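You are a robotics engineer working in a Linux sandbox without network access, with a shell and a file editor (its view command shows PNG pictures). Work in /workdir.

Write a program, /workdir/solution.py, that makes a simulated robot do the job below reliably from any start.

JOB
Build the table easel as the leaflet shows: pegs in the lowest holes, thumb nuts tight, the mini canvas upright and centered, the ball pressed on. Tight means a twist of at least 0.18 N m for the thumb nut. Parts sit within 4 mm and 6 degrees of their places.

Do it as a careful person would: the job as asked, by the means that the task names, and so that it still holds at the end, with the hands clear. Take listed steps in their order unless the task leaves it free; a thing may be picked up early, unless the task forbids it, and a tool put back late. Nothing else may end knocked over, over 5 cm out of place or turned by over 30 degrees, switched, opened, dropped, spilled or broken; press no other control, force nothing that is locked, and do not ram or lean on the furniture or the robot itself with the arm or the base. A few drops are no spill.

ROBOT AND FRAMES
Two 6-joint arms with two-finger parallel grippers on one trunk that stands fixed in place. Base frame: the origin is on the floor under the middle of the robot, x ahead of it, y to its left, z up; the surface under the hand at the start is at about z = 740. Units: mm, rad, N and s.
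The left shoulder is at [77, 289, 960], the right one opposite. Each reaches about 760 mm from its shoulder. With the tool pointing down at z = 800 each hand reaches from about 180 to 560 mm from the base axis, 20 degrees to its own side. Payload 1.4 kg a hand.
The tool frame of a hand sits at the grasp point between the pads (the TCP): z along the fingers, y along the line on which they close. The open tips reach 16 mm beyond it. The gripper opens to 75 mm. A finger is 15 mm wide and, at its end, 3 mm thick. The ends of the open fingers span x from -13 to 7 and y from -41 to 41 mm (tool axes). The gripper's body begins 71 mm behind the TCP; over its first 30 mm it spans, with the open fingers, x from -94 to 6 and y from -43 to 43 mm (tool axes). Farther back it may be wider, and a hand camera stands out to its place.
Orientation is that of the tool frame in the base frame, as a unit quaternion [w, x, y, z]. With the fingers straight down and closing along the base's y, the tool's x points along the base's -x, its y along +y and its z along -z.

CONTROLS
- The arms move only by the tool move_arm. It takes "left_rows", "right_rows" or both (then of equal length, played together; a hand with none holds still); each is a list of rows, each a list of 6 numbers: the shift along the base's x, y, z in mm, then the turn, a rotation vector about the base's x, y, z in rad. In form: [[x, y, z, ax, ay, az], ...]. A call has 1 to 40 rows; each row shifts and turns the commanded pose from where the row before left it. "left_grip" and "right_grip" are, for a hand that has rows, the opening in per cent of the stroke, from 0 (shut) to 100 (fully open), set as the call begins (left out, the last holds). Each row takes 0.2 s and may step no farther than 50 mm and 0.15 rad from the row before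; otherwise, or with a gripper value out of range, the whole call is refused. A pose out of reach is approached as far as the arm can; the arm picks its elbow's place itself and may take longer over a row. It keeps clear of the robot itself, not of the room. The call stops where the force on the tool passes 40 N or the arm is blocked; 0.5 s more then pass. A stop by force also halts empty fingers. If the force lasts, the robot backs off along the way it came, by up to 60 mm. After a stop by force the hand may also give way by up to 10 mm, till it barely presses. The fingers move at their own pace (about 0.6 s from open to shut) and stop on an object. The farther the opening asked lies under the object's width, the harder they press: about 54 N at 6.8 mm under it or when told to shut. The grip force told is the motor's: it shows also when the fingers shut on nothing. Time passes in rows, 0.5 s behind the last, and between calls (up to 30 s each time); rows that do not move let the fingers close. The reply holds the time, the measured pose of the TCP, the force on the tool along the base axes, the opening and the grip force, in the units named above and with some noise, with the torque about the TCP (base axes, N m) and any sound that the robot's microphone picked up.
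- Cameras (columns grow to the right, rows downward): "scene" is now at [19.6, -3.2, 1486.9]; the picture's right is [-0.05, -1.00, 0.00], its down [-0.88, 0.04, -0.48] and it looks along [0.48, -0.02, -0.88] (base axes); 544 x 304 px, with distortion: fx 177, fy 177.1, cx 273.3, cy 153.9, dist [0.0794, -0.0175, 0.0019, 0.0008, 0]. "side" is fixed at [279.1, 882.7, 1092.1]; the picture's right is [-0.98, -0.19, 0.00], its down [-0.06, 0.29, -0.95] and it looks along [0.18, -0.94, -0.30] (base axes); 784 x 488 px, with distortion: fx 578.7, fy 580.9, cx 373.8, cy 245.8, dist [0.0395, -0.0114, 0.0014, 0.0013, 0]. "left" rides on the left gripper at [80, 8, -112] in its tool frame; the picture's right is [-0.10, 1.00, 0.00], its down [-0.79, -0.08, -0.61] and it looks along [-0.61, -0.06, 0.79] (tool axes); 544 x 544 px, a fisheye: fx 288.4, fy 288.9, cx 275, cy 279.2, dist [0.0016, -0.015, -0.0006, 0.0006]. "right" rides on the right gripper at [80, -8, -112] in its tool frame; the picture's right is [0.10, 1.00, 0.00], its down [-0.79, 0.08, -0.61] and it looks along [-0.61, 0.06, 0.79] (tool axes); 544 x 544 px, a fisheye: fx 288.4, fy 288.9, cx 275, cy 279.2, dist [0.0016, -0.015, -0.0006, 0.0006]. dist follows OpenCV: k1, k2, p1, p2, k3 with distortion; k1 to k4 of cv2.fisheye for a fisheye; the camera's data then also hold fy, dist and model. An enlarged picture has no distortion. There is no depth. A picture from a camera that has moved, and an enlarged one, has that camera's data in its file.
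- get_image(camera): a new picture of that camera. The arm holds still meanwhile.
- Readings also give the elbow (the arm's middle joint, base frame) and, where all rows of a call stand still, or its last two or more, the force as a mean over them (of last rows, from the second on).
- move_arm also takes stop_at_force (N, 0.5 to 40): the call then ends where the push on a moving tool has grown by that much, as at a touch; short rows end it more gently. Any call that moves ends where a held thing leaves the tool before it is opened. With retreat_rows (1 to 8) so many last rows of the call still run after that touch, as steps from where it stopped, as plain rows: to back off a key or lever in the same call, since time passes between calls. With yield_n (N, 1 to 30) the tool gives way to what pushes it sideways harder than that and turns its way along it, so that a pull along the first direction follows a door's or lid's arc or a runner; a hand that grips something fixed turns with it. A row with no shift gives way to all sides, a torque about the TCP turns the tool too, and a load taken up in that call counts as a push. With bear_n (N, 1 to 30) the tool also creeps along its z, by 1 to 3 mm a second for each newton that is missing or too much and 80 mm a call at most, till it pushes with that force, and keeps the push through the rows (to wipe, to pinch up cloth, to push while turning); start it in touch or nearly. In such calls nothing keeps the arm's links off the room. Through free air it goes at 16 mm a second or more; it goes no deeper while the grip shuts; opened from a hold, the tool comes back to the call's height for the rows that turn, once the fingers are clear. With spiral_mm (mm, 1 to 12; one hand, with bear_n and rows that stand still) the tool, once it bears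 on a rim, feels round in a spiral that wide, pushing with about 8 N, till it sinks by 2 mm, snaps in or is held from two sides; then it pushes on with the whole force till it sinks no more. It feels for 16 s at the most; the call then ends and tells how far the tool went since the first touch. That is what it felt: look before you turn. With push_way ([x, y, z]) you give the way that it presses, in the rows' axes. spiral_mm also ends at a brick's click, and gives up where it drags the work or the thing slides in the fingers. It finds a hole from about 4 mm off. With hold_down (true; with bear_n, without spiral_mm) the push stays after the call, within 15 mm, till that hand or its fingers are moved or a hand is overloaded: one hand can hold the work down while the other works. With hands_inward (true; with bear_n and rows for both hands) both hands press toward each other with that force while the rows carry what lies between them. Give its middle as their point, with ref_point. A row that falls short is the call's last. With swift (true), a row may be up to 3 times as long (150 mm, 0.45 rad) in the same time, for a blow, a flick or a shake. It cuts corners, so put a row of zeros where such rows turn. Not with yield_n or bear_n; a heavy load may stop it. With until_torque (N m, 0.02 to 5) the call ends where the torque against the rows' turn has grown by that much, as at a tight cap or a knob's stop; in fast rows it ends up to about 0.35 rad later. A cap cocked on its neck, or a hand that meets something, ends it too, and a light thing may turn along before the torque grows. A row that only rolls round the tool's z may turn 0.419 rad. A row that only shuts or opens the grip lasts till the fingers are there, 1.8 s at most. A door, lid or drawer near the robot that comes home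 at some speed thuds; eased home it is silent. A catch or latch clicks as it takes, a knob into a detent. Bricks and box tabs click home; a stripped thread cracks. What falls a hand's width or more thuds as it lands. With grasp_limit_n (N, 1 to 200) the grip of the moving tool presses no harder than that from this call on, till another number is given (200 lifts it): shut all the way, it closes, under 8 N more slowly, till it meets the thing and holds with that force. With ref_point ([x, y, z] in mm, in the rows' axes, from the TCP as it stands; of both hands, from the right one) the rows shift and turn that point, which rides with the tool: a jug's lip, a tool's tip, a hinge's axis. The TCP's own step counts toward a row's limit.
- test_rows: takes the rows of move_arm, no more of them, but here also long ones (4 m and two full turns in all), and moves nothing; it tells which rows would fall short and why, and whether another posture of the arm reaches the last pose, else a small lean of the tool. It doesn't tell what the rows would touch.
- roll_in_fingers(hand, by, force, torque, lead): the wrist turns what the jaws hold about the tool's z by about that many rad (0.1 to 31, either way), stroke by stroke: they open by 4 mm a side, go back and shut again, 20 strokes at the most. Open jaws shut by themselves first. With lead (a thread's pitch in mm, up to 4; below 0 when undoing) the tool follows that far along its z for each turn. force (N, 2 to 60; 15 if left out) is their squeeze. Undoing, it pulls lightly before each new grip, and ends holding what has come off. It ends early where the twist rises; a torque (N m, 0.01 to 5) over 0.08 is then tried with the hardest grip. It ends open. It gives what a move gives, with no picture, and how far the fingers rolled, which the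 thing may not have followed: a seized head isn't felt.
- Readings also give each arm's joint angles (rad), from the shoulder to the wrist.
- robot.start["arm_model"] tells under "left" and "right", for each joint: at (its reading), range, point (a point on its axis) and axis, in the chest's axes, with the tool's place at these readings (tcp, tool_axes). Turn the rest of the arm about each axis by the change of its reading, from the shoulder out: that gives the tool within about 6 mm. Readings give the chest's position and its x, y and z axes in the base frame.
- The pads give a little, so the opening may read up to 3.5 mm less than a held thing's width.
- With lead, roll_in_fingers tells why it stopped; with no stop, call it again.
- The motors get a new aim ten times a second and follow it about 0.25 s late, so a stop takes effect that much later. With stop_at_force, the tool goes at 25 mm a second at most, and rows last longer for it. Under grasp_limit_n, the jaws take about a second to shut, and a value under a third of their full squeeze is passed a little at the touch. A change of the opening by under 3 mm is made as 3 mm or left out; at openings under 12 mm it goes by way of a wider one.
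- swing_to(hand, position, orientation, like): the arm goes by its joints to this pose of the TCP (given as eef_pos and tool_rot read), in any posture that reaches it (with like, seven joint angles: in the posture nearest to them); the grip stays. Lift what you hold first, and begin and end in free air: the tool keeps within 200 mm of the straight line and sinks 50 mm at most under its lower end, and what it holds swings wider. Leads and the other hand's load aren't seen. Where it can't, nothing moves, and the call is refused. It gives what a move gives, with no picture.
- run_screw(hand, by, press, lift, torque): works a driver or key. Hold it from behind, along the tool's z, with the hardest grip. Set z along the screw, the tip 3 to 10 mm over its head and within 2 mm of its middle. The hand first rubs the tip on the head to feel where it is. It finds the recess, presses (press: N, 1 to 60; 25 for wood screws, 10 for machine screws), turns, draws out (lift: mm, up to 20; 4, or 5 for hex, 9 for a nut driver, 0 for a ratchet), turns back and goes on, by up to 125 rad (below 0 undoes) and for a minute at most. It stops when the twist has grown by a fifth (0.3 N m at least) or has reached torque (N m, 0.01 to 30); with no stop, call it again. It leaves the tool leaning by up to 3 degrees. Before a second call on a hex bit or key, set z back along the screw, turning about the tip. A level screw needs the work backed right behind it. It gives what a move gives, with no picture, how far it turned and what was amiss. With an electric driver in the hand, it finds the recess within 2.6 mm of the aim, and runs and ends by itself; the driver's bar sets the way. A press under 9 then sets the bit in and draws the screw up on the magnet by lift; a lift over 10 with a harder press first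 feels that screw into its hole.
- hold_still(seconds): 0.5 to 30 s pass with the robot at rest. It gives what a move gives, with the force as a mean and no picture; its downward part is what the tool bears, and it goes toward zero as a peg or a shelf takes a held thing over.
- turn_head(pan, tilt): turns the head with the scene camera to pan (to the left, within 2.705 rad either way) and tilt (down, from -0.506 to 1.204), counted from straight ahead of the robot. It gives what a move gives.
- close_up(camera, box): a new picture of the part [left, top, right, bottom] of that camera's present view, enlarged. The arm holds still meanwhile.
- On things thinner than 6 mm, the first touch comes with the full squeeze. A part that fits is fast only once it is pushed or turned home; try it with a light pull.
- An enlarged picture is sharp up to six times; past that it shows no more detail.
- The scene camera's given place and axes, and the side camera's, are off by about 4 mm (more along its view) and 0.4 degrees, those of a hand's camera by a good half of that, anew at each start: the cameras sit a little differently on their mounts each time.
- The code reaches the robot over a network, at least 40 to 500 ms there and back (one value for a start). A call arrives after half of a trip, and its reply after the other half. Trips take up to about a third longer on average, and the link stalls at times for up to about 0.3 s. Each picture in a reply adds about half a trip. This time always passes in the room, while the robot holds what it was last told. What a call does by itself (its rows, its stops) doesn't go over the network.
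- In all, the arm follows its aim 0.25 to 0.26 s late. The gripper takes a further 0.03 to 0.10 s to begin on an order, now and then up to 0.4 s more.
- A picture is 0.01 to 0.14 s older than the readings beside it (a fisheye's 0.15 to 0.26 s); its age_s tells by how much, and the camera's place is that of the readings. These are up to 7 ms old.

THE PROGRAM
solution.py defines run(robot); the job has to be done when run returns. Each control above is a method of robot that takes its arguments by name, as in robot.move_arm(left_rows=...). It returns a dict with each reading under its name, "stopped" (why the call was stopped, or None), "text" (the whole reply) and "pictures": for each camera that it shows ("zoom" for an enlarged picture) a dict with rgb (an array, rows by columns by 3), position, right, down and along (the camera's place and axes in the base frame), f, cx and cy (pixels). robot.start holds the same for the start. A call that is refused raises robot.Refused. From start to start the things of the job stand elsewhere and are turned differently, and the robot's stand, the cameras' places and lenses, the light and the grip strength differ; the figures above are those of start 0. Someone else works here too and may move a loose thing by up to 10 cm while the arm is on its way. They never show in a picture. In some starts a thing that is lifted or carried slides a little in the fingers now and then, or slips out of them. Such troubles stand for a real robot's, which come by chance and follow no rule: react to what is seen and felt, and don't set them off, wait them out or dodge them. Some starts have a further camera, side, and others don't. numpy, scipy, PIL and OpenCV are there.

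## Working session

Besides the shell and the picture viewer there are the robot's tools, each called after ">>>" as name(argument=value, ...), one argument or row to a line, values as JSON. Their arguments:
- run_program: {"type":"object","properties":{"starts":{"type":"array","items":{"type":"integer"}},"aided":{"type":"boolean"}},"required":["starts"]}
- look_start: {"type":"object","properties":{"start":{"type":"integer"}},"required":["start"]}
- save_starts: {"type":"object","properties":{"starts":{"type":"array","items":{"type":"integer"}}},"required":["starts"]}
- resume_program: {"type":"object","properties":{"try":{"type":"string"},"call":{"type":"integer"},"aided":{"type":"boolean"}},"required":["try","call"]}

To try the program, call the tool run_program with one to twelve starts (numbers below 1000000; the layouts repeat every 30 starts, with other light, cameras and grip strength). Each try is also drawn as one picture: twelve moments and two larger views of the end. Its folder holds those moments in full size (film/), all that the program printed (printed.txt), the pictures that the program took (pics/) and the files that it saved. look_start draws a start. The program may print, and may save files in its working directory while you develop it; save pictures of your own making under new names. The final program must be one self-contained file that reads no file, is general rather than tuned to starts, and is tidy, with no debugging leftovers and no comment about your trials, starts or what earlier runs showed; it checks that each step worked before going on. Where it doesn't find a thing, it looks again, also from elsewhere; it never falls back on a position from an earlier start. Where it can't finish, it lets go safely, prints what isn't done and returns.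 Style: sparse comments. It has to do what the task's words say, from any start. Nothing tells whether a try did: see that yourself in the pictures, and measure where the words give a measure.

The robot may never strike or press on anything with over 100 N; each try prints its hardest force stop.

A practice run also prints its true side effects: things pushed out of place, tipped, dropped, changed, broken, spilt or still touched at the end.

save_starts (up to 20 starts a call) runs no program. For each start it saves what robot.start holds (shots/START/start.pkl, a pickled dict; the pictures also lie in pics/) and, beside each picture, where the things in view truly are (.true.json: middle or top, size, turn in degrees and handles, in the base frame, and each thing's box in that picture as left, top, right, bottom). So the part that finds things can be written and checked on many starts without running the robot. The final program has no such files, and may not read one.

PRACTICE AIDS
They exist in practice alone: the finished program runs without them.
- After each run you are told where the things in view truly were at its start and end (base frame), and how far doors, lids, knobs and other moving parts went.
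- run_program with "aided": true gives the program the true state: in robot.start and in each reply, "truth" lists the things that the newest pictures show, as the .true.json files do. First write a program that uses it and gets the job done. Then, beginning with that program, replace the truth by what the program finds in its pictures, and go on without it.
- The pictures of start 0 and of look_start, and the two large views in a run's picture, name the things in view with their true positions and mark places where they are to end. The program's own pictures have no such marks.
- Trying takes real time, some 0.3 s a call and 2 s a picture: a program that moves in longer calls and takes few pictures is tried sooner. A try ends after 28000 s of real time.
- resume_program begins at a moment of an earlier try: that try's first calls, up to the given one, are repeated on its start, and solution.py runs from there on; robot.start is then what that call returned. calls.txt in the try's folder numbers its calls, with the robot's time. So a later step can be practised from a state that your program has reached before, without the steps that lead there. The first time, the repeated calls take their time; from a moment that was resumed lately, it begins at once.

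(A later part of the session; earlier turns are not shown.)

View /workdir/tmp/a.png

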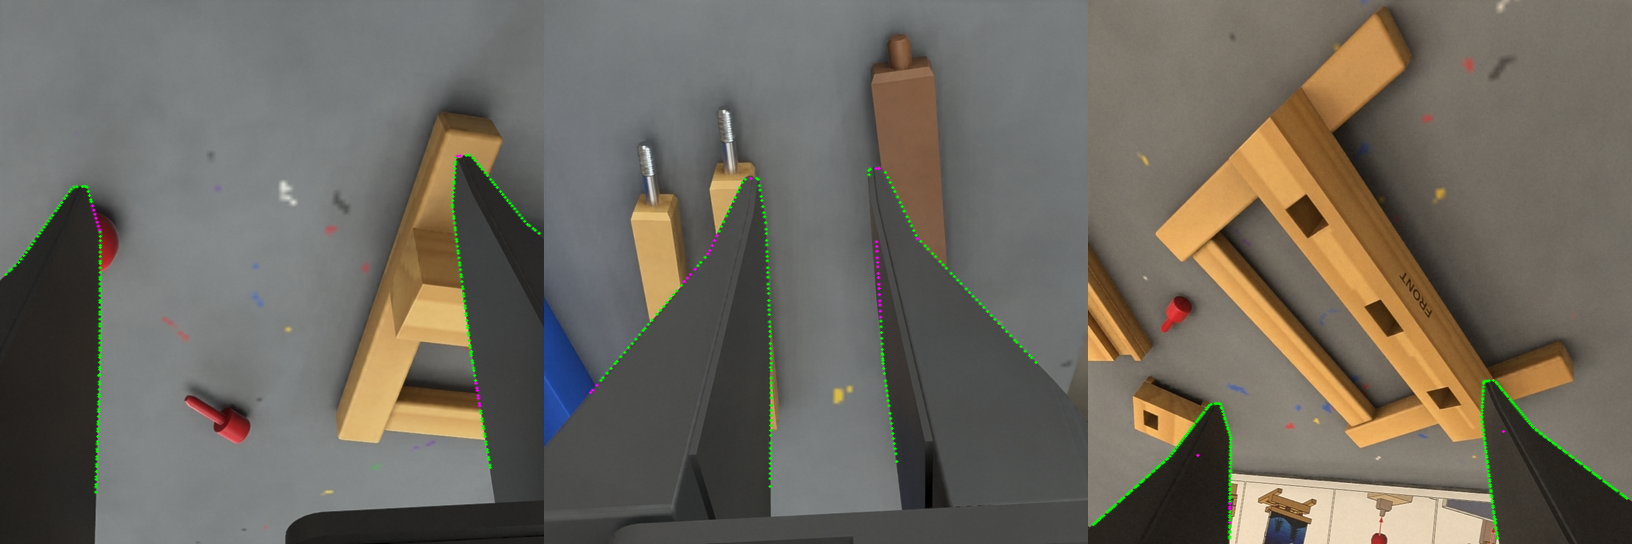

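```bash
cd /workdir && ls -la . src runs | head -100
```

```text
.:
total 1120
drwxr-xr-x  8 agent agent    4096 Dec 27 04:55 .
drwxr-xr-x 22 root  root     4096 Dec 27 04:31 ..
-rw-r--r--  1 agent agent 1023025 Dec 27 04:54 err.pkl
-rw-r--r--  1 agent agent    1193 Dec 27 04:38 exp1.py
-rw-r--r--  1 agent agent    1125 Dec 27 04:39 exp2.py
-rw-r--r--  1 agent agent    2599 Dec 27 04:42 exp3.py
-rw-r--r--  1 agent agent    1392 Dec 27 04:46 exp4.py
-rw-r--r--  1 agent agent    2037 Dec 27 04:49 exp5.py
-rw-r--r--  1 agent agent    1816 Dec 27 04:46 geo.json
-rw-r--r--  1 agent agent    3459 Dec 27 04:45 geo.py
-rw-r--r--  1 agent agent    1816 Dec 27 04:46 geo_new.json
-rw-r--r--  1 agent agent    3153 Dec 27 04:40 meas.py
drwxr-xr-x  2 agent agent    4096 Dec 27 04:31 pics
drwxr-xr-x 12 agent agent    4096 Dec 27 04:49 runs
drwxr-xr-x 22 agent agent    4096 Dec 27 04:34 shots
-rw-r--r--  1 agent agent    8794 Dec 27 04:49 solution.py
drwxr-xr-x  2 agent agent    4096 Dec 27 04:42 src
drwxr-xr-x  3 agent agent    4096 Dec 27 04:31 start0
-rw-r--r--  1 agent agent     903 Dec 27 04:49 t_err0.py
-rw-r--r--  1 agent agent    1610 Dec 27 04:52 t_err1.py
-rw-r--r--  1 agent agent    2353 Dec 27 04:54 t_err2.py
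-rw-r--r--  1 agent agent    3228 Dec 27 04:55 t_fing.py
-rw-r--r--  1 agent agent    3031 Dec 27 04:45 t_geo.py
-rw-r--r--  1 agent agent    1335 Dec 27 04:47 t_grip.py
-rw-r--r--  1 agent agent     896 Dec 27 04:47 t_grip2.py
-rw-r--r--  1 agent agent     730 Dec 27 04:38 t_kin.py
-rw-r--r--  1 agent agent     564 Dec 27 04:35 tile.py
drwxr-xr-x  2 agent agent    4096 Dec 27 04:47 tmp

runs:
total 48
drwxr-xr-x 12 agent agent 4096 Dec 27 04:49 .
drwxr-xr-x  8 agent agent 4096 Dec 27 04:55 ..
drwxr-xr-x  4 agent agent 4096 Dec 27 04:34 002_start0
drwxr-xr-x  4 agent agent 4096 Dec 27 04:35 003_start0
drwxr-xr-x  4 agent agent 4096 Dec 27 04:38 004_start0
drwxr-xr-x  4 agent agent 4096 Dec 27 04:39 005_start0
drwxr-xr-x  4 agent agent 4096 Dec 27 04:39 005_start2
drwxr-xr-x  4 agent agent 4096 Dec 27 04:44 006_start3
drwxr-xr-x  4 agent agent 4096 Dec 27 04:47 007_start0
drwxr-xr-x  4 agent agent 4096 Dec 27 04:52 008_start1
drwxr-xr-x  4 agent agent 4096 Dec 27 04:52 008_start17
drwxr-xr-x  4 agent agent 4096 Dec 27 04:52 008_start9

src:
total 40
drwxr-xr-x 2 agent agent  4096 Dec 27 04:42 .
drwxr-xr-x 8 agent agent  4096 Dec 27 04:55 ..
-rw-r--r-- 1 agent agent  1558 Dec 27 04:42 a_geom.py
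-rw-r--r-- 1 agent agent  2580 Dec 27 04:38 b_kin.py
-rw-r--r-- 1 agent agent  2619 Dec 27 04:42 c_cam.py
-rw-r--r-- 1 agent agent  4253 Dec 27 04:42 d_shape.py
-rw-r--r-- 1 agent agent 11001 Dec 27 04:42 f_fit.py
```

```bash
cd /workdir && cat src/a_geom.py src/b_kin.py src/c_cam.py
```

```text
import math

import cv2
import numpy as np
from scipy import ndimage
from scipy.spatial import ConvexHull, cKDTree
from scipy.spatial.transform import Rotation

EX, EY, EZ = np.eye(3)
DEG = math.pi / 180


# ---------------------------------------------------------------- poses

def unit(v):
    v = np.asarray(v, float)
    return v / np.linalg.norm(v)


def rot(v):
    return cv2.Rodrigues(np.asarray(v, float).reshape(3, 1))[0]


def rotvec(R):
    return Rotation.from_matrix(R).as_rotvec()


def pose(p=(0, 0, 0), R=None):
    T = np.eye(4)
    T[:3, 3] = p
    if R is not None:
        T[:3, :3] = R
    return T


def shift(x=0.0, y=0.0, z=0.0):
    return pose((x, y, z))


def turn(axis, angle):
    return pose(R=rot(np.asarray(axis) * angle))


def inv(T):
    return pose(-T[:3, :3].T @ T[:3, 3], T[:3, :3].T)


def apply(T, pts):
    return np.asarray(pts, float) @ T[:3, :3].T + T[:3, 3]


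def moved(T, d):
    return pose(T[:3, 3] + d, T[:3, :3])


def frame(p, z, y):
    z = unit(z)
    x = unit(np.cross(y, z))
    return pose(p, np.column_stack([x, np.cross(z, x), z]))


def gap_between(A, B):
    """Shift and turn (base axes) that take pose A to pose B."""
    return np.r_[B[:3, 3] - A[:3, 3], rotvec(B[:3, :3] @ A[:3, :3].T)]


def stepped(T, d):
    return pose(T[:3, 3] + d[:3], rot(d[3:]) @ T[:3, :3])


def yaw_of(T):
    return math.atan2(T[1, 0], T[0, 0])


def wrap(a):
    return (a + math.pi) % (2 * math.pi) - math.pi


def from_reading(p, q):
    return pose(p, Rotation.from_quat([q[1], q[2], q[3], q[0]]).as_matrix())


# ---------------------------------------------------------------- arm kinematics

UPPER, FORE, FORE_BEND, WRIST, HAND, CRANK = 264.0, 252.24, 0.2402, 74.0, 166.4, 44.0
Q_LOW = np.array([-2.583, -1.535, 0.035, -1.535, 0.035, -2.059])
Q_HIGH = np.array([3.019, 2.059, 3.054, 1.535, 3.106, 2.059])
SIDE = {"left": 1.0, "right": -1.0}


def chain(hand, q):
    """Joint points, joint axes and tool pose for six joint angles."""
    s = SIDE[hand]
    out = np.array([math.cos(q[0]), -s * math.sin(q[0]), 0.0])
    n = np.array([-out[1], out[0], 0.0])

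    def way(a):
        return math.sin(a) * out + math.cos(a) * EZ

    root = np.array([60.0, 300.0 * s, 960.0])
    shoulder = root + 20 * out
    elbow = shoulder + UPPER * way(q[1])
    pitch = q[1] + q[2] + q[3]
    knuckle = elbow + FORE * way(q[1] + q[2] - FORE_BEND)
    d, a = way(pitch), way(pitch - math.pi / 2)
    wrist = knuckle + WRIST * d
    tilt = s * (q[4] - math.pi / 2)
    z = math.cos(tilt) * d + math.sin(tilt) * n
    y0 = math.cos(tilt) * n - math.sin(tilt) * d
    roll = -s * q[5]
    x = -math.cos(roll) * a + math.sin(roll) * y0
    y = math.cos(roll) * y0 + math.sin(roll) * a
    tool = pose(wrist + HAND * z + CRANK * x, np.column_stack([x, y, z]))
    points = np.array([root, shoulder, elbow, knuckle, wrist, wrist])
    axes = np.array([-s * EZ, n, n, n, s * a, -s * z])
    return points, axes, tool


def joints_for(hand, T):
    """Elbow-up joint angles for a tool pose, and the room (rad) left to the nearest limit."""
    s = SIDE[hand]
    x, z = T[:3, 0], T[:3, 2]
    w = T[:3, 3] - HAND * z - CRANK * x - (60.0, 300.0 * s, 960.0)
    az = math.atan2(w[1], w[0])
    out = np.array([math.cos(az), math.sin(az), 0.0])
    n = np.array([-out[1], out[0], 0.0])
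    tilt = math.asin(max(-1.0, min(1.0, z @ n)))
    pitch = math.atan2(z @ out, z[2]) % (2 * math.pi)
    d = math.sin(pitch) * out + math.cos(pitch) * EZ
    a = -math.cos(pitch) * out + math.sin(pitch) * EZ
    r = math.hypot(w[0], w[1]) - 20 - WRIST * math.sin(pitch)
    h = w[2] - WRIST * math.cos(pitch)
    span = math.hypot(r, h)
    bend = math.acos(max(-1.0, min(1.0, (span ** 2 - UPPER ** 2 - FORE ** 2) / (2 * UPPER * FORE))))
    q2 = math.atan2(r, h) - math.atan2(FORE * math.sin(bend), UPPER + FORE * math.cos(bend))
    q3 = bend + FORE_BEND
    roll = math.atan2(x @ (math.cos(tilt) * n - math.sin(tilt) * d), -x @ a)
    q = np.array([-s * az, q2, q3, pitch - q2 - q3, math.pi / 2 + s * tilt, -s * roll])
    room = min((q - Q_LOW).min(), (Q_HIGH - q).min(), (UPPER + FORE - span) / 100)
    return q, room


# ---------------------------------------------------------------- cameras

class View:
    """One picture with its camera model; T is the camera's pose (right, down, along)."""

    def __init__(self, pic):
        self.rgb = np.asarray(pic["rgb"], np.uint8)
        self.smooth = self.rgb.astype(np.float32)
        self.h, self.w = self.rgb.shape[:2]
        u, _, vt = np.linalg.svd(np.column_stack([pic["right"], pic["down"], pic["along"]]))
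        self.T = pose(pic["position"], u @ vt)
        self.f = np.array([pic["f"], pic.get("fy", pic["f"])], float)
        self.c = np.array([pic["cx"], pic["cy"]], float)
        self.dist = np.asarray(pic["dist"], float) if "dist" in pic else None
        self.fisheye = pic.get("model") == "fisheye"

    def _bend(self, t):
        k, t2 = self.dist, t * t
        return t * (1 + t2 * (k[0] + t2 * (k[1] + t2 * (k[2] + t2 * k[3]))))

    def _warp(self, n):
        k = self.dist
        x, y = n[..., 0], n[..., 1]
        r2 = np.minimum(x * x + y * y, 5.0)
        g = 1 + r2 * (k[0] + r2 * (k[1] + r2 * k[4]))
        return np.stack([x * g + 2 * k[2] * x * y + k[3] * (r2 + 2 * x * x),
                         y * g + k[2] * (r2 + 2 * y * y) + 2 * k[3] * x * y], -1)

    def pixels(self, P):
        """Pixels of points given in the camera's own axes."""
        P = np.asarray(P, float)
        if self.fisheye:
            r = np.maximum(np.hypot(P[..., 0], P[..., 1]), 1e-9)
            n = P[..., :2] * (self._bend(np.minimum(np.arctan2(r, P[..., 2]), 1.8)) / r)[..., None]
        else:
            n = P[..., :2] / np.maximum(P[..., 2:], 1e-3)
            if self.dist is not None:
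                n = self._warp(n)
        return n * self.f + self.c

    def project(self, P):
        return self.pixels(apply(inv(self.T), P))

    def rays(self, uv):
        """Unit rays in the camera's own axes."""
        n = (np.asarray(uv, float) - self.c) / self.f
        if self.fisheye:
            r = np.maximum(np.hypot(n[..., 0], n[..., 1]), 1e-9)
            t = r.copy()
            for _ in range(8):
                t += r - self._bend(t)
            return np.concatenate([n * (np.sin(t) / r)[..., None], np.cos(t)[..., None]], -1)
        m = n.copy()
        if self.dist is not None:
            for _ in range(15):
                m += n - self._warp(m)
        d = np.concatenate([m, np.ones_like(m[..., :1])], -1)
        return d / np.linalg.norm(d, axis=-1, keepdims=True)

    def on_level(self, uv, z):
        d = self.rays(uv) @ self.T[:3, :3].T
        return self.T[:3, 3] + d * ((z - self.T[2, 3]) / np.minimum(d[..., 2:], -1e-3))
```

```bash
cd /workdir && cat src/d_shape.py src/f_fit.py
```

```text
# ---------------------------------------------------------------- shapes

GREY, WOOD, BROWN, RED, BRASS, BLUE, WHITE, STEEL, BLACK = range(9)
CHROMA = np.array([[0, 0], [.28, .12], [.23, .15], [.48, .5], [.4, .1], [-.42, -.12], [.02, .01], [0, 0], [0, 0]])
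SHARP, ROUND, RIM, HIDDEN = range(4)


class Shape:
    """Convex solids with the edges that a camera can see on them."""

    def __init__(self, tint):
        self.tint = tint
        self.verts, self.planes = np.zeros((0, 3)), np.zeros((0, 4))
        self.first, self.tints, self.hulls = [], [], []
        self.edges, self.sides, self.kinds = [], [], []

    def solid(self, pts, tint=None, T=np.eye(4), seen=True, smooth=0.7):
        pts = apply(T, pts)
        hull = ConvexHull(pts)
        eq, base = hull.equations, len(self.verts)
        for i, simplex in enumerate(hull.simplices):
            for k, j in enumerate(hull.neighbors[i]):
                cos = eq[i, :3] @ eq[j, :3]
                if j > i and cos < 0.99999 and seen:
                    self.edges.append(np.delete(simplex, k) + base)
                    self.sides.append([eq[i, :3], eq[j, :3]])
                    self.kinds.append(SHARP if cos < smooth else ROUND)
        self.first.append(len(self.planes))
        self.tints.append(self.tint if tint is None else tint)
        self.hulls.append(pts)
        self.planes = np.vstack([self.planes, np.unique(eq.round(5), axis=0)])
        self.verts = np.vstack([self.verts, pts])
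        return self

    def box(self, xs, ys, zs, **kw):
        return self.solid([(x, y, z) for x in xs for y in ys for z in zs], **kw)

    def bar(self, levels, **kw):
        """Rectangular sections (half width, half depth, z) joined along z."""
        return self.solid([(sx * a, sy * b, z) for a, b, z in levels for sx in (-1, 1) for sy in (-1, 1)], **kw)

    def lathe(self, levels, n=20, **kw):
        a = np.arange(n) * 2 * math.pi / n
        grow = 2 / (1 + math.cos(math.pi / n))
        return self.solid([(grow * r * math.cos(t), grow * r * math.sin(t), z) for r, z in levels for t in a], **kw)

    def rim(self, pts, T):
        """The mouth of a hole: a loop in the plane z = 0 of T, anticlockwise seen from +z."""
        base, n = len(self.verts), len(pts)
        pts = np.array([(x, y, 0.0) for x, y in pts])
        for i in range(n):
            inward = unit(np.cross(EZ, pts[(i + 1) % n] - pts[i]))
            self.edges.append(np.array([i, (i + 1) % n]) + base)
            self.sides.append([T[:3, 2], T[:3, :3] @ inward])
            self.kinds.append(RIM)
        self.verts = np.vstack([self.verts, apply(T, pts)])
        return self

    def slot(self, a, b, T):
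        return self.rim([(-a, -b), (a, -b), (a, b), (-a, b)], T)

    def bore(self, r, T):
        return self.rim([(r * math.cos(t), r * math.sin(t)) for t in np.arange(16) * math.pi / 8], T)

    def done(self):
        self.edges = np.array(self.edges, int).reshape(-1, 2)
        self.sides = np.array(self.sides, float).reshape(-1, 2, 3)
        self.kinds, self.tints = np.array(self.kinds, int), np.array(self.tints, int)
        self.centre = (self.verts.min(0) + self.verts.max(0)) / 2
        self.radius = np.linalg.norm(self.verts - self.centre, axis=1).max()
        return self

    def cast(self, origin, rays):
        """Distance, normal and tint where rays (own axes) first meet the shape."""
        n, d = self.planes[:, :3], self.planes[:, 3]
        den = rays @ n.T
        den[np.abs(den) < 1e-9] = 1e-9
        t = -(n @ origin + d) / den
        entry = np.where(den < 0, t, -np.inf)
        near = np.maximum.reduceat(entry, self.first, axis=1)
        far = np.minimum.reduceat(np.where(den > 0, t, np.inf), self.first, axis=1)
        near = np.where((near < far) & (near > 0), near, np.inf)
        which = near.argmin(1)
        dist = near[np.arange(len(rays)), which]
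        face = np.abs(entry - np.where(np.isfinite(dist), dist, 0)[:, None]).argmin(1)
        return dist, n[face], self.tints[which]

    def distance(self, pts):
        """A lower bound of the points' distance from the shape, negative inside."""
        d = pts @ self.planes[:, :3].T + self.planes[:, 3]
        return np.maximum.reduceat(d, self.first, axis=1).min(1)


# ---------------------------------------------------------------- fitting shapes to pictures

class Node:
    """A frame hung on a parent. play (6 x k) spans its uncertain shift and turn about `pivot`, in its own axes."""

    def __init__(self, T, parent=None, shape=None, play=None, pivot=None):
        self.T, self.parent, self.shape = np.array(T, float), parent, shape
        self.loosen(play, pivot)

    def loosen(self, play=None, pivot=None):
        play = np.zeros(6) if play is None else np.asarray(play, float)
        if play.ndim == 1:
            play = np.diag(play * (1, 1, 1, DEG, DEG, DEG))[:, play > 0]
        self.play, self.pivot = play, np.zeros(3) if pivot is None else np.asarray(pivot, float)
        self.x = np.zeros(play.shape[1])
        return self

    def local(self):
        if not self.x.size:
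            return self.T
        d = self.play @ self.x
        R = rot(d[3:])
        return self.T @ pose(d[:3] + self.pivot - R @ self.pivot, R)

    def world(self):
        return self.local() if self.parent is None else self.parent.world() @ self.local()

    def line(self):
        return [self] + ([] if self.parent is None else self.parent.line())


def first_hit(bodies, C, rays):
    """What rays from the camera C meet first: distance, normal (camera axes) and tint."""
    dist, normal, tint = np.full(len(rays), np.inf), np.zeros((len(rays), 3)), np.full(len(rays), GREY)
    for body in bodies:
        M = inv(body.world()) @ C
        own = rays @ M[:3, :3].T
        to = body.shape.centre - M[:3, 3]
        k = np.flatnonzero(to @ to - np.maximum(own @ to, 0) ** 2 < body.shape.radius ** 2)
        if k.size:
            d, n, t = body.shape.cast(M[:3, 3], own[k])
            closer = d < dist[k]
            k = k[closer]
            dist[k], normal[k], tint[k] = d[closer], n[closer] @ M[:3, :3], t[closer]
    return dist, normal, tint


class Trace:
    """Points on the visible edges of one body in one view, and the picture's edges near each of them."""

    def __init__(self, view, body, bodies, reach, most=420):
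        self.view, self.body = view, body
        shape, C = body.shape, view.node.world()
        M = inv(C) @ body.world()
        a, b = shape.verts[shape.edges[:, 0]], shape.verts[shape.edges[:, 1]]
        to_eye = inv(M)[:3, 3] - (a + b) / 2
        to_eye /= np.linalg.norm(to_eye, axis=1, keepdims=True)
        facing = np.einsum("ijk,ik->ij", shape.sides, to_eye)
        fronts = (facing > 0).sum(1)
        live = np.where(shape.kinds == RIM, facing[:, 0] > 0.15, np.where(shape.kinds == SHARP, fronts > 0, fronts == 1))
        e = np.flatnonzero(live)
        steps = np.maximum(1, (np.linalg.norm(b[e] - a[e], axis=1) / 0.5).astype(int))
        part = (np.arange(steps.sum()) - np.repeat(np.cumsum(steps) - steps, steps) + 0.5) / np.repeat(steps, steps)
        e, steps = np.repeat(e, steps), np.repeat(steps, steps)
        P = a[e] + (b[e] - a[e]) * part[:, None]
        Pc = apply(M, P)
        uv = view.pixels(Pc)
        along = view.pixels(apply(M, P + (b[e] - a[e]) / steps[:, None])) - uv
        length = np.linalg.norm(along, axis=1)
        ok = (Pc[:, 2] > 0.35 * np.linalg.norm(Pc, axis=1)) & (uv > 4).all(1) & (uv < (view.w - 5, view.h - 5)).all(1)
        run = np.cumsum(length * ok)
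        self.pace = max(2.5, run[-1] / most) if run.size else 2.5
        k = np.flatnonzero(np.diff(np.floor(run / self.pace), prepend=0) > 0)
        e, P, Pc, uv, part = e[k], P[k], Pc[k], uv[k], part[k]
        along = along[k] / length[k, None]
        across = along[:, ::-1] * (-1, 1)

        depth = np.linalg.norm(Pc, axis=1)
        rays = np.vstack([Pc / depth[:, None], view.rays(uv - 1.2 * across), view.rays(uv + 1.2 * across)])
        dist, normal, tint = (v.reshape(3, len(P), *v.shape[1:]) for v in first_hit(bodies, C, rays))
        rim = shape.kinds[e] == RIM
        self.colour = CHROMA[tint[2]] - CHROMA[tint[1]]
        self.shade = (tint[1] == BLACK) * 1.0 - (tint[2] == BLACK)
        inward = view.pixels(apply(M, P + 0.1 * shape.sides[e, 1])) - uv
        self.shade[rim] = -np.sign((inward * across).sum(1))[rim]
        self.colour[rim] = 0
        crease = (normal[1] * normal[2]).sum(1) < 0.85
        step = np.abs(np.minimum(dist[1], 1e4) - np.minimum(dist[2], 1e4)) > 6 + 8 * depth / view.f[0]
        self.worth = np.where(rim | (tint[1] != tint[2]), 1.0, np.where(crease, 0.6, 0.3 * step))
        clear = (dist[0] > depth - 0.8) & (np.minimum(dist[1], dist[2]) > depth - 3 - 10 * depth / view.f[0])
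        k = np.flatnonzero(clear & (self.worth > 0))
        self.edge, self.part, self.P, self.uv, self.across = e[k], part[k], P[k], uv[k], across[k]
        self.colour, self.shade, self.worth = self.colour[k], self.shade[k], self.worth[k]
        self.scale = view.f[0] / depth[k]
        self.at, self.score = np.zeros((len(k), 5)), np.zeros((len(k), 5))
        if k.size:
            self._search(along[k], reach)

    def _search(self, along, reach):
        s = np.arange(-2 * int(reach + 4), 2 * int(reach + 4) + 1) * 0.5
        line = self.uv[:, None] + s[None, :, None] * self.across[:, None]
        rgb = sum(cv2.remap(self.view.smooth, (line + t * along[:, None]).astype(np.float32), None, cv2.INTER_LINEAR,
                            borderMode=cv2.BORDER_REPLICATE) for t in (-1.3, 0, 1.3)) / 3
        slope = np.linalg.norm(ndimage.gaussian_filter1d(rgb, 1.5, axis=1, order=1), axis=2)
        total = rgb.sum(2) + 24
        chroma = np.stack([rgb[..., 0] - rgb[..., 2], rgb[..., 0] - rgb[..., 1]], -1) / total[..., None]
        d_light = np.log(np.roll(total, -3, 1) / np.roll(total, 3, 1))
        d_chroma = np.roll(chroma, -4, 1) - np.roll(chroma, 4, 1)
        size = (self.colour ** 2).sum(1)[:, None]
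        match = (d_chroma * self.colour[:, None]).sum(2) / np.maximum(size, 1e-6)
        plain = np.where(self.shade[:, None] == 0, np.abs(d_light) / 0.2, d_light * self.shade[:, None] / 0.3)
        plain = np.clip(plain, 0, 1)
        score = np.where(size > 0.02, np.clip(2.0 * match, 0, 1) * 0.85 + 0.15 * plain * (match > -0.1), 0.8 * plain)
        left, right = np.roll(slope, 1, 1), np.roll(slope, -1, 1)
        peak = (slope > left) & (slope >= right) & (slope > 0.7) & (np.abs(s) <= reach)
        score = score * peak * np.sqrt(slope / ndimage.maximum_filter1d(slope + 1e-6, 9, axis=1))
        best = np.argsort(-score * (1 - 0.3 * np.abs(s) / reach), axis=1)[:, :5]
        fine = s + 0.25 * (left - right) / np.minimum(left - 2 * slope + right, -1e-6)
        self.at, self.score = np.take_along_axis(fine, best, 1), np.take_along_axis(score, best, 1)

    def offsets(self):
        M = inv(self.view.node.world()) @ self.body.world()
        return ((self.view.pixels(apply(M, self.P)) - self.uv) * self.across).sum(1)


class Fit:
    """Moves the loose nodes until the targets' edges lie on the edges in the views."""

    def __init__(self, views, targets, others=(), reach=6.0, rounds=3):
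        bodies = list(targets) + [b for b in others if b not in targets]
        chained = [n for b in list(targets) + [v.node for v in views] for n in b.line()]
        self.nodes = [n for n in dict.fromkeys(chained) if n.x.size]
        self.cuts = np.cumsum([0] + [n.x.size for n in self.nodes])
        self.cov = np.eye(self.cuts[-1])
        for i in range(rounds):
            self.traces = []
            for v in views:
                for b in targets:
                    far = np.linalg.norm(apply(b.world(), b.shape.centre) - v.node.world()[:3, 3])
                    span = float(np.clip(reach * 0.35 ** i * v.f[0] / far, 3, 60))
                    t = Trace(v, b, bodies, span)
                    t.span = span
                    self.traces.append(t)
            self._solve(i == 0)

    def _put(self, x):
        for n, a, b in zip(self.nodes, self.cuts, self.cuts[1:]):
            n.x = x[a:b].copy()

    def _solve(self, wide):
        def stack(f):
            return np.concatenate([f(t) for t in self.traces])

        x0 = np.concatenate([np.zeros(0)] + [n.x for n in self.nodes])
        at, score, worth = stack(lambda t: t.at), stack(lambda t: t.score), stack(lambda t: t.worth)
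        span = stack(lambda t: np.full(len(t.P), t.span))
        floor = stack(lambda t: np.maximum(0.6, 0.14 * t.scale))
        weight = worth * stack(lambda t: np.minimum(1.0, t.pace / t.scale / 3) * 0.5)
        J = np.zeros((len(at), len(x0)))
        for i in range(len(x0)):
            self._put(x0 + 1e-3 * np.eye(len(x0))[i])
            J[:, i] = stack(Trace.offsets) * 1e3

        def agreement(d, sigma):
            r = at - (J @ d)[:, None]
            return r, score * np.exp(-0.5 * (r / sigma[:, None]) ** 2)

        def settle(d, spreads):
            H = np.eye(len(x0))
            for spread in spreads:
                sigma = np.maximum(span * spread, floor)
                r, p = agreement(d, sigma)
                p = p / (p.sum(1, keepdims=True) + 0.15) * (weight / sigma ** 2)[:, None]
                H = (J.T * p.sum(1)) @ J + np.eye(len(x0))
                d = d + np.linalg.solve(H, J.T @ (p * r).sum(1) - x0 - d)
            merit = 2 * weight @ agreement(d, 1.5 * floor)[1].max(1, initial=0) - 0.5 * (x0 + d) @ (x0 + d)
            return merit, d, H

        tries = [settle(np.zeros(len(x0)), np.geomspace(top, 0.02, 14)) for top in (0.6, 0.3, 0.12)]
        if wide and len(at) and len(x0):
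            rng = np.random.default_rng(0)
            seeds = rng.normal(size=(200, len(x0))) * rng.uniform(0.3, 1.5, (200, 1))
            seeds /= np.maximum(1, np.sqrt(((seeds @ J.T / span) ** 2).mean(1)) / 0.6)[:, None]
            rank = [weight @ agreement(d, np.maximum(0.15 * span, floor))[1].max(1) for d in seeds]
            tries += [settle(seeds[i], np.geomspace(0.2, 0.02, 12)) for i in np.argsort(rank)[-8:]]
        self.merit, d, H = max(tries, key=lambda t: t[0])
        self._put(x0 + d)
        self.cov = np.linalg.inv(H)
        hit, i = agreement(d, 1.8 * floor)[1].max(1, initial=0), 0
        for t in self.traces:
            t.hit, i = hit[i:i + len(t.P)], i + len(t.P)

    def quality(self, body, rims=False):
        """The share of a body's expected edges that were found (or of its holes' rims)."""
        found = expected = 0.0
        for t in self.traces:
            if t.body is body:
                w = t.worth ** 2 * t.pace * (body.shape.kinds[t.edge] == RIM if rims else 1)
                found, expected = found + w @ np.minimum(t.hit / 0.6, 1), expected + w.sum()
        return found / (expected + 8)

    def spread(self, f):
        """The covariance of a vector function of the nodes' poses."""
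        x0 = np.concatenate([np.zeros(0)] + [n.x for n in self.nodes])
        f0, G = f(), []
        for i in range(len(x0)):
            self._put(x0 + 1e-3 * np.eye(len(x0))[i])
            G.append((f() - f0) * 1e3)
        self._put(x0)
        G = np.array(G).reshape(len(x0), len(f0))
        return G.T @ self.cov @ G
```

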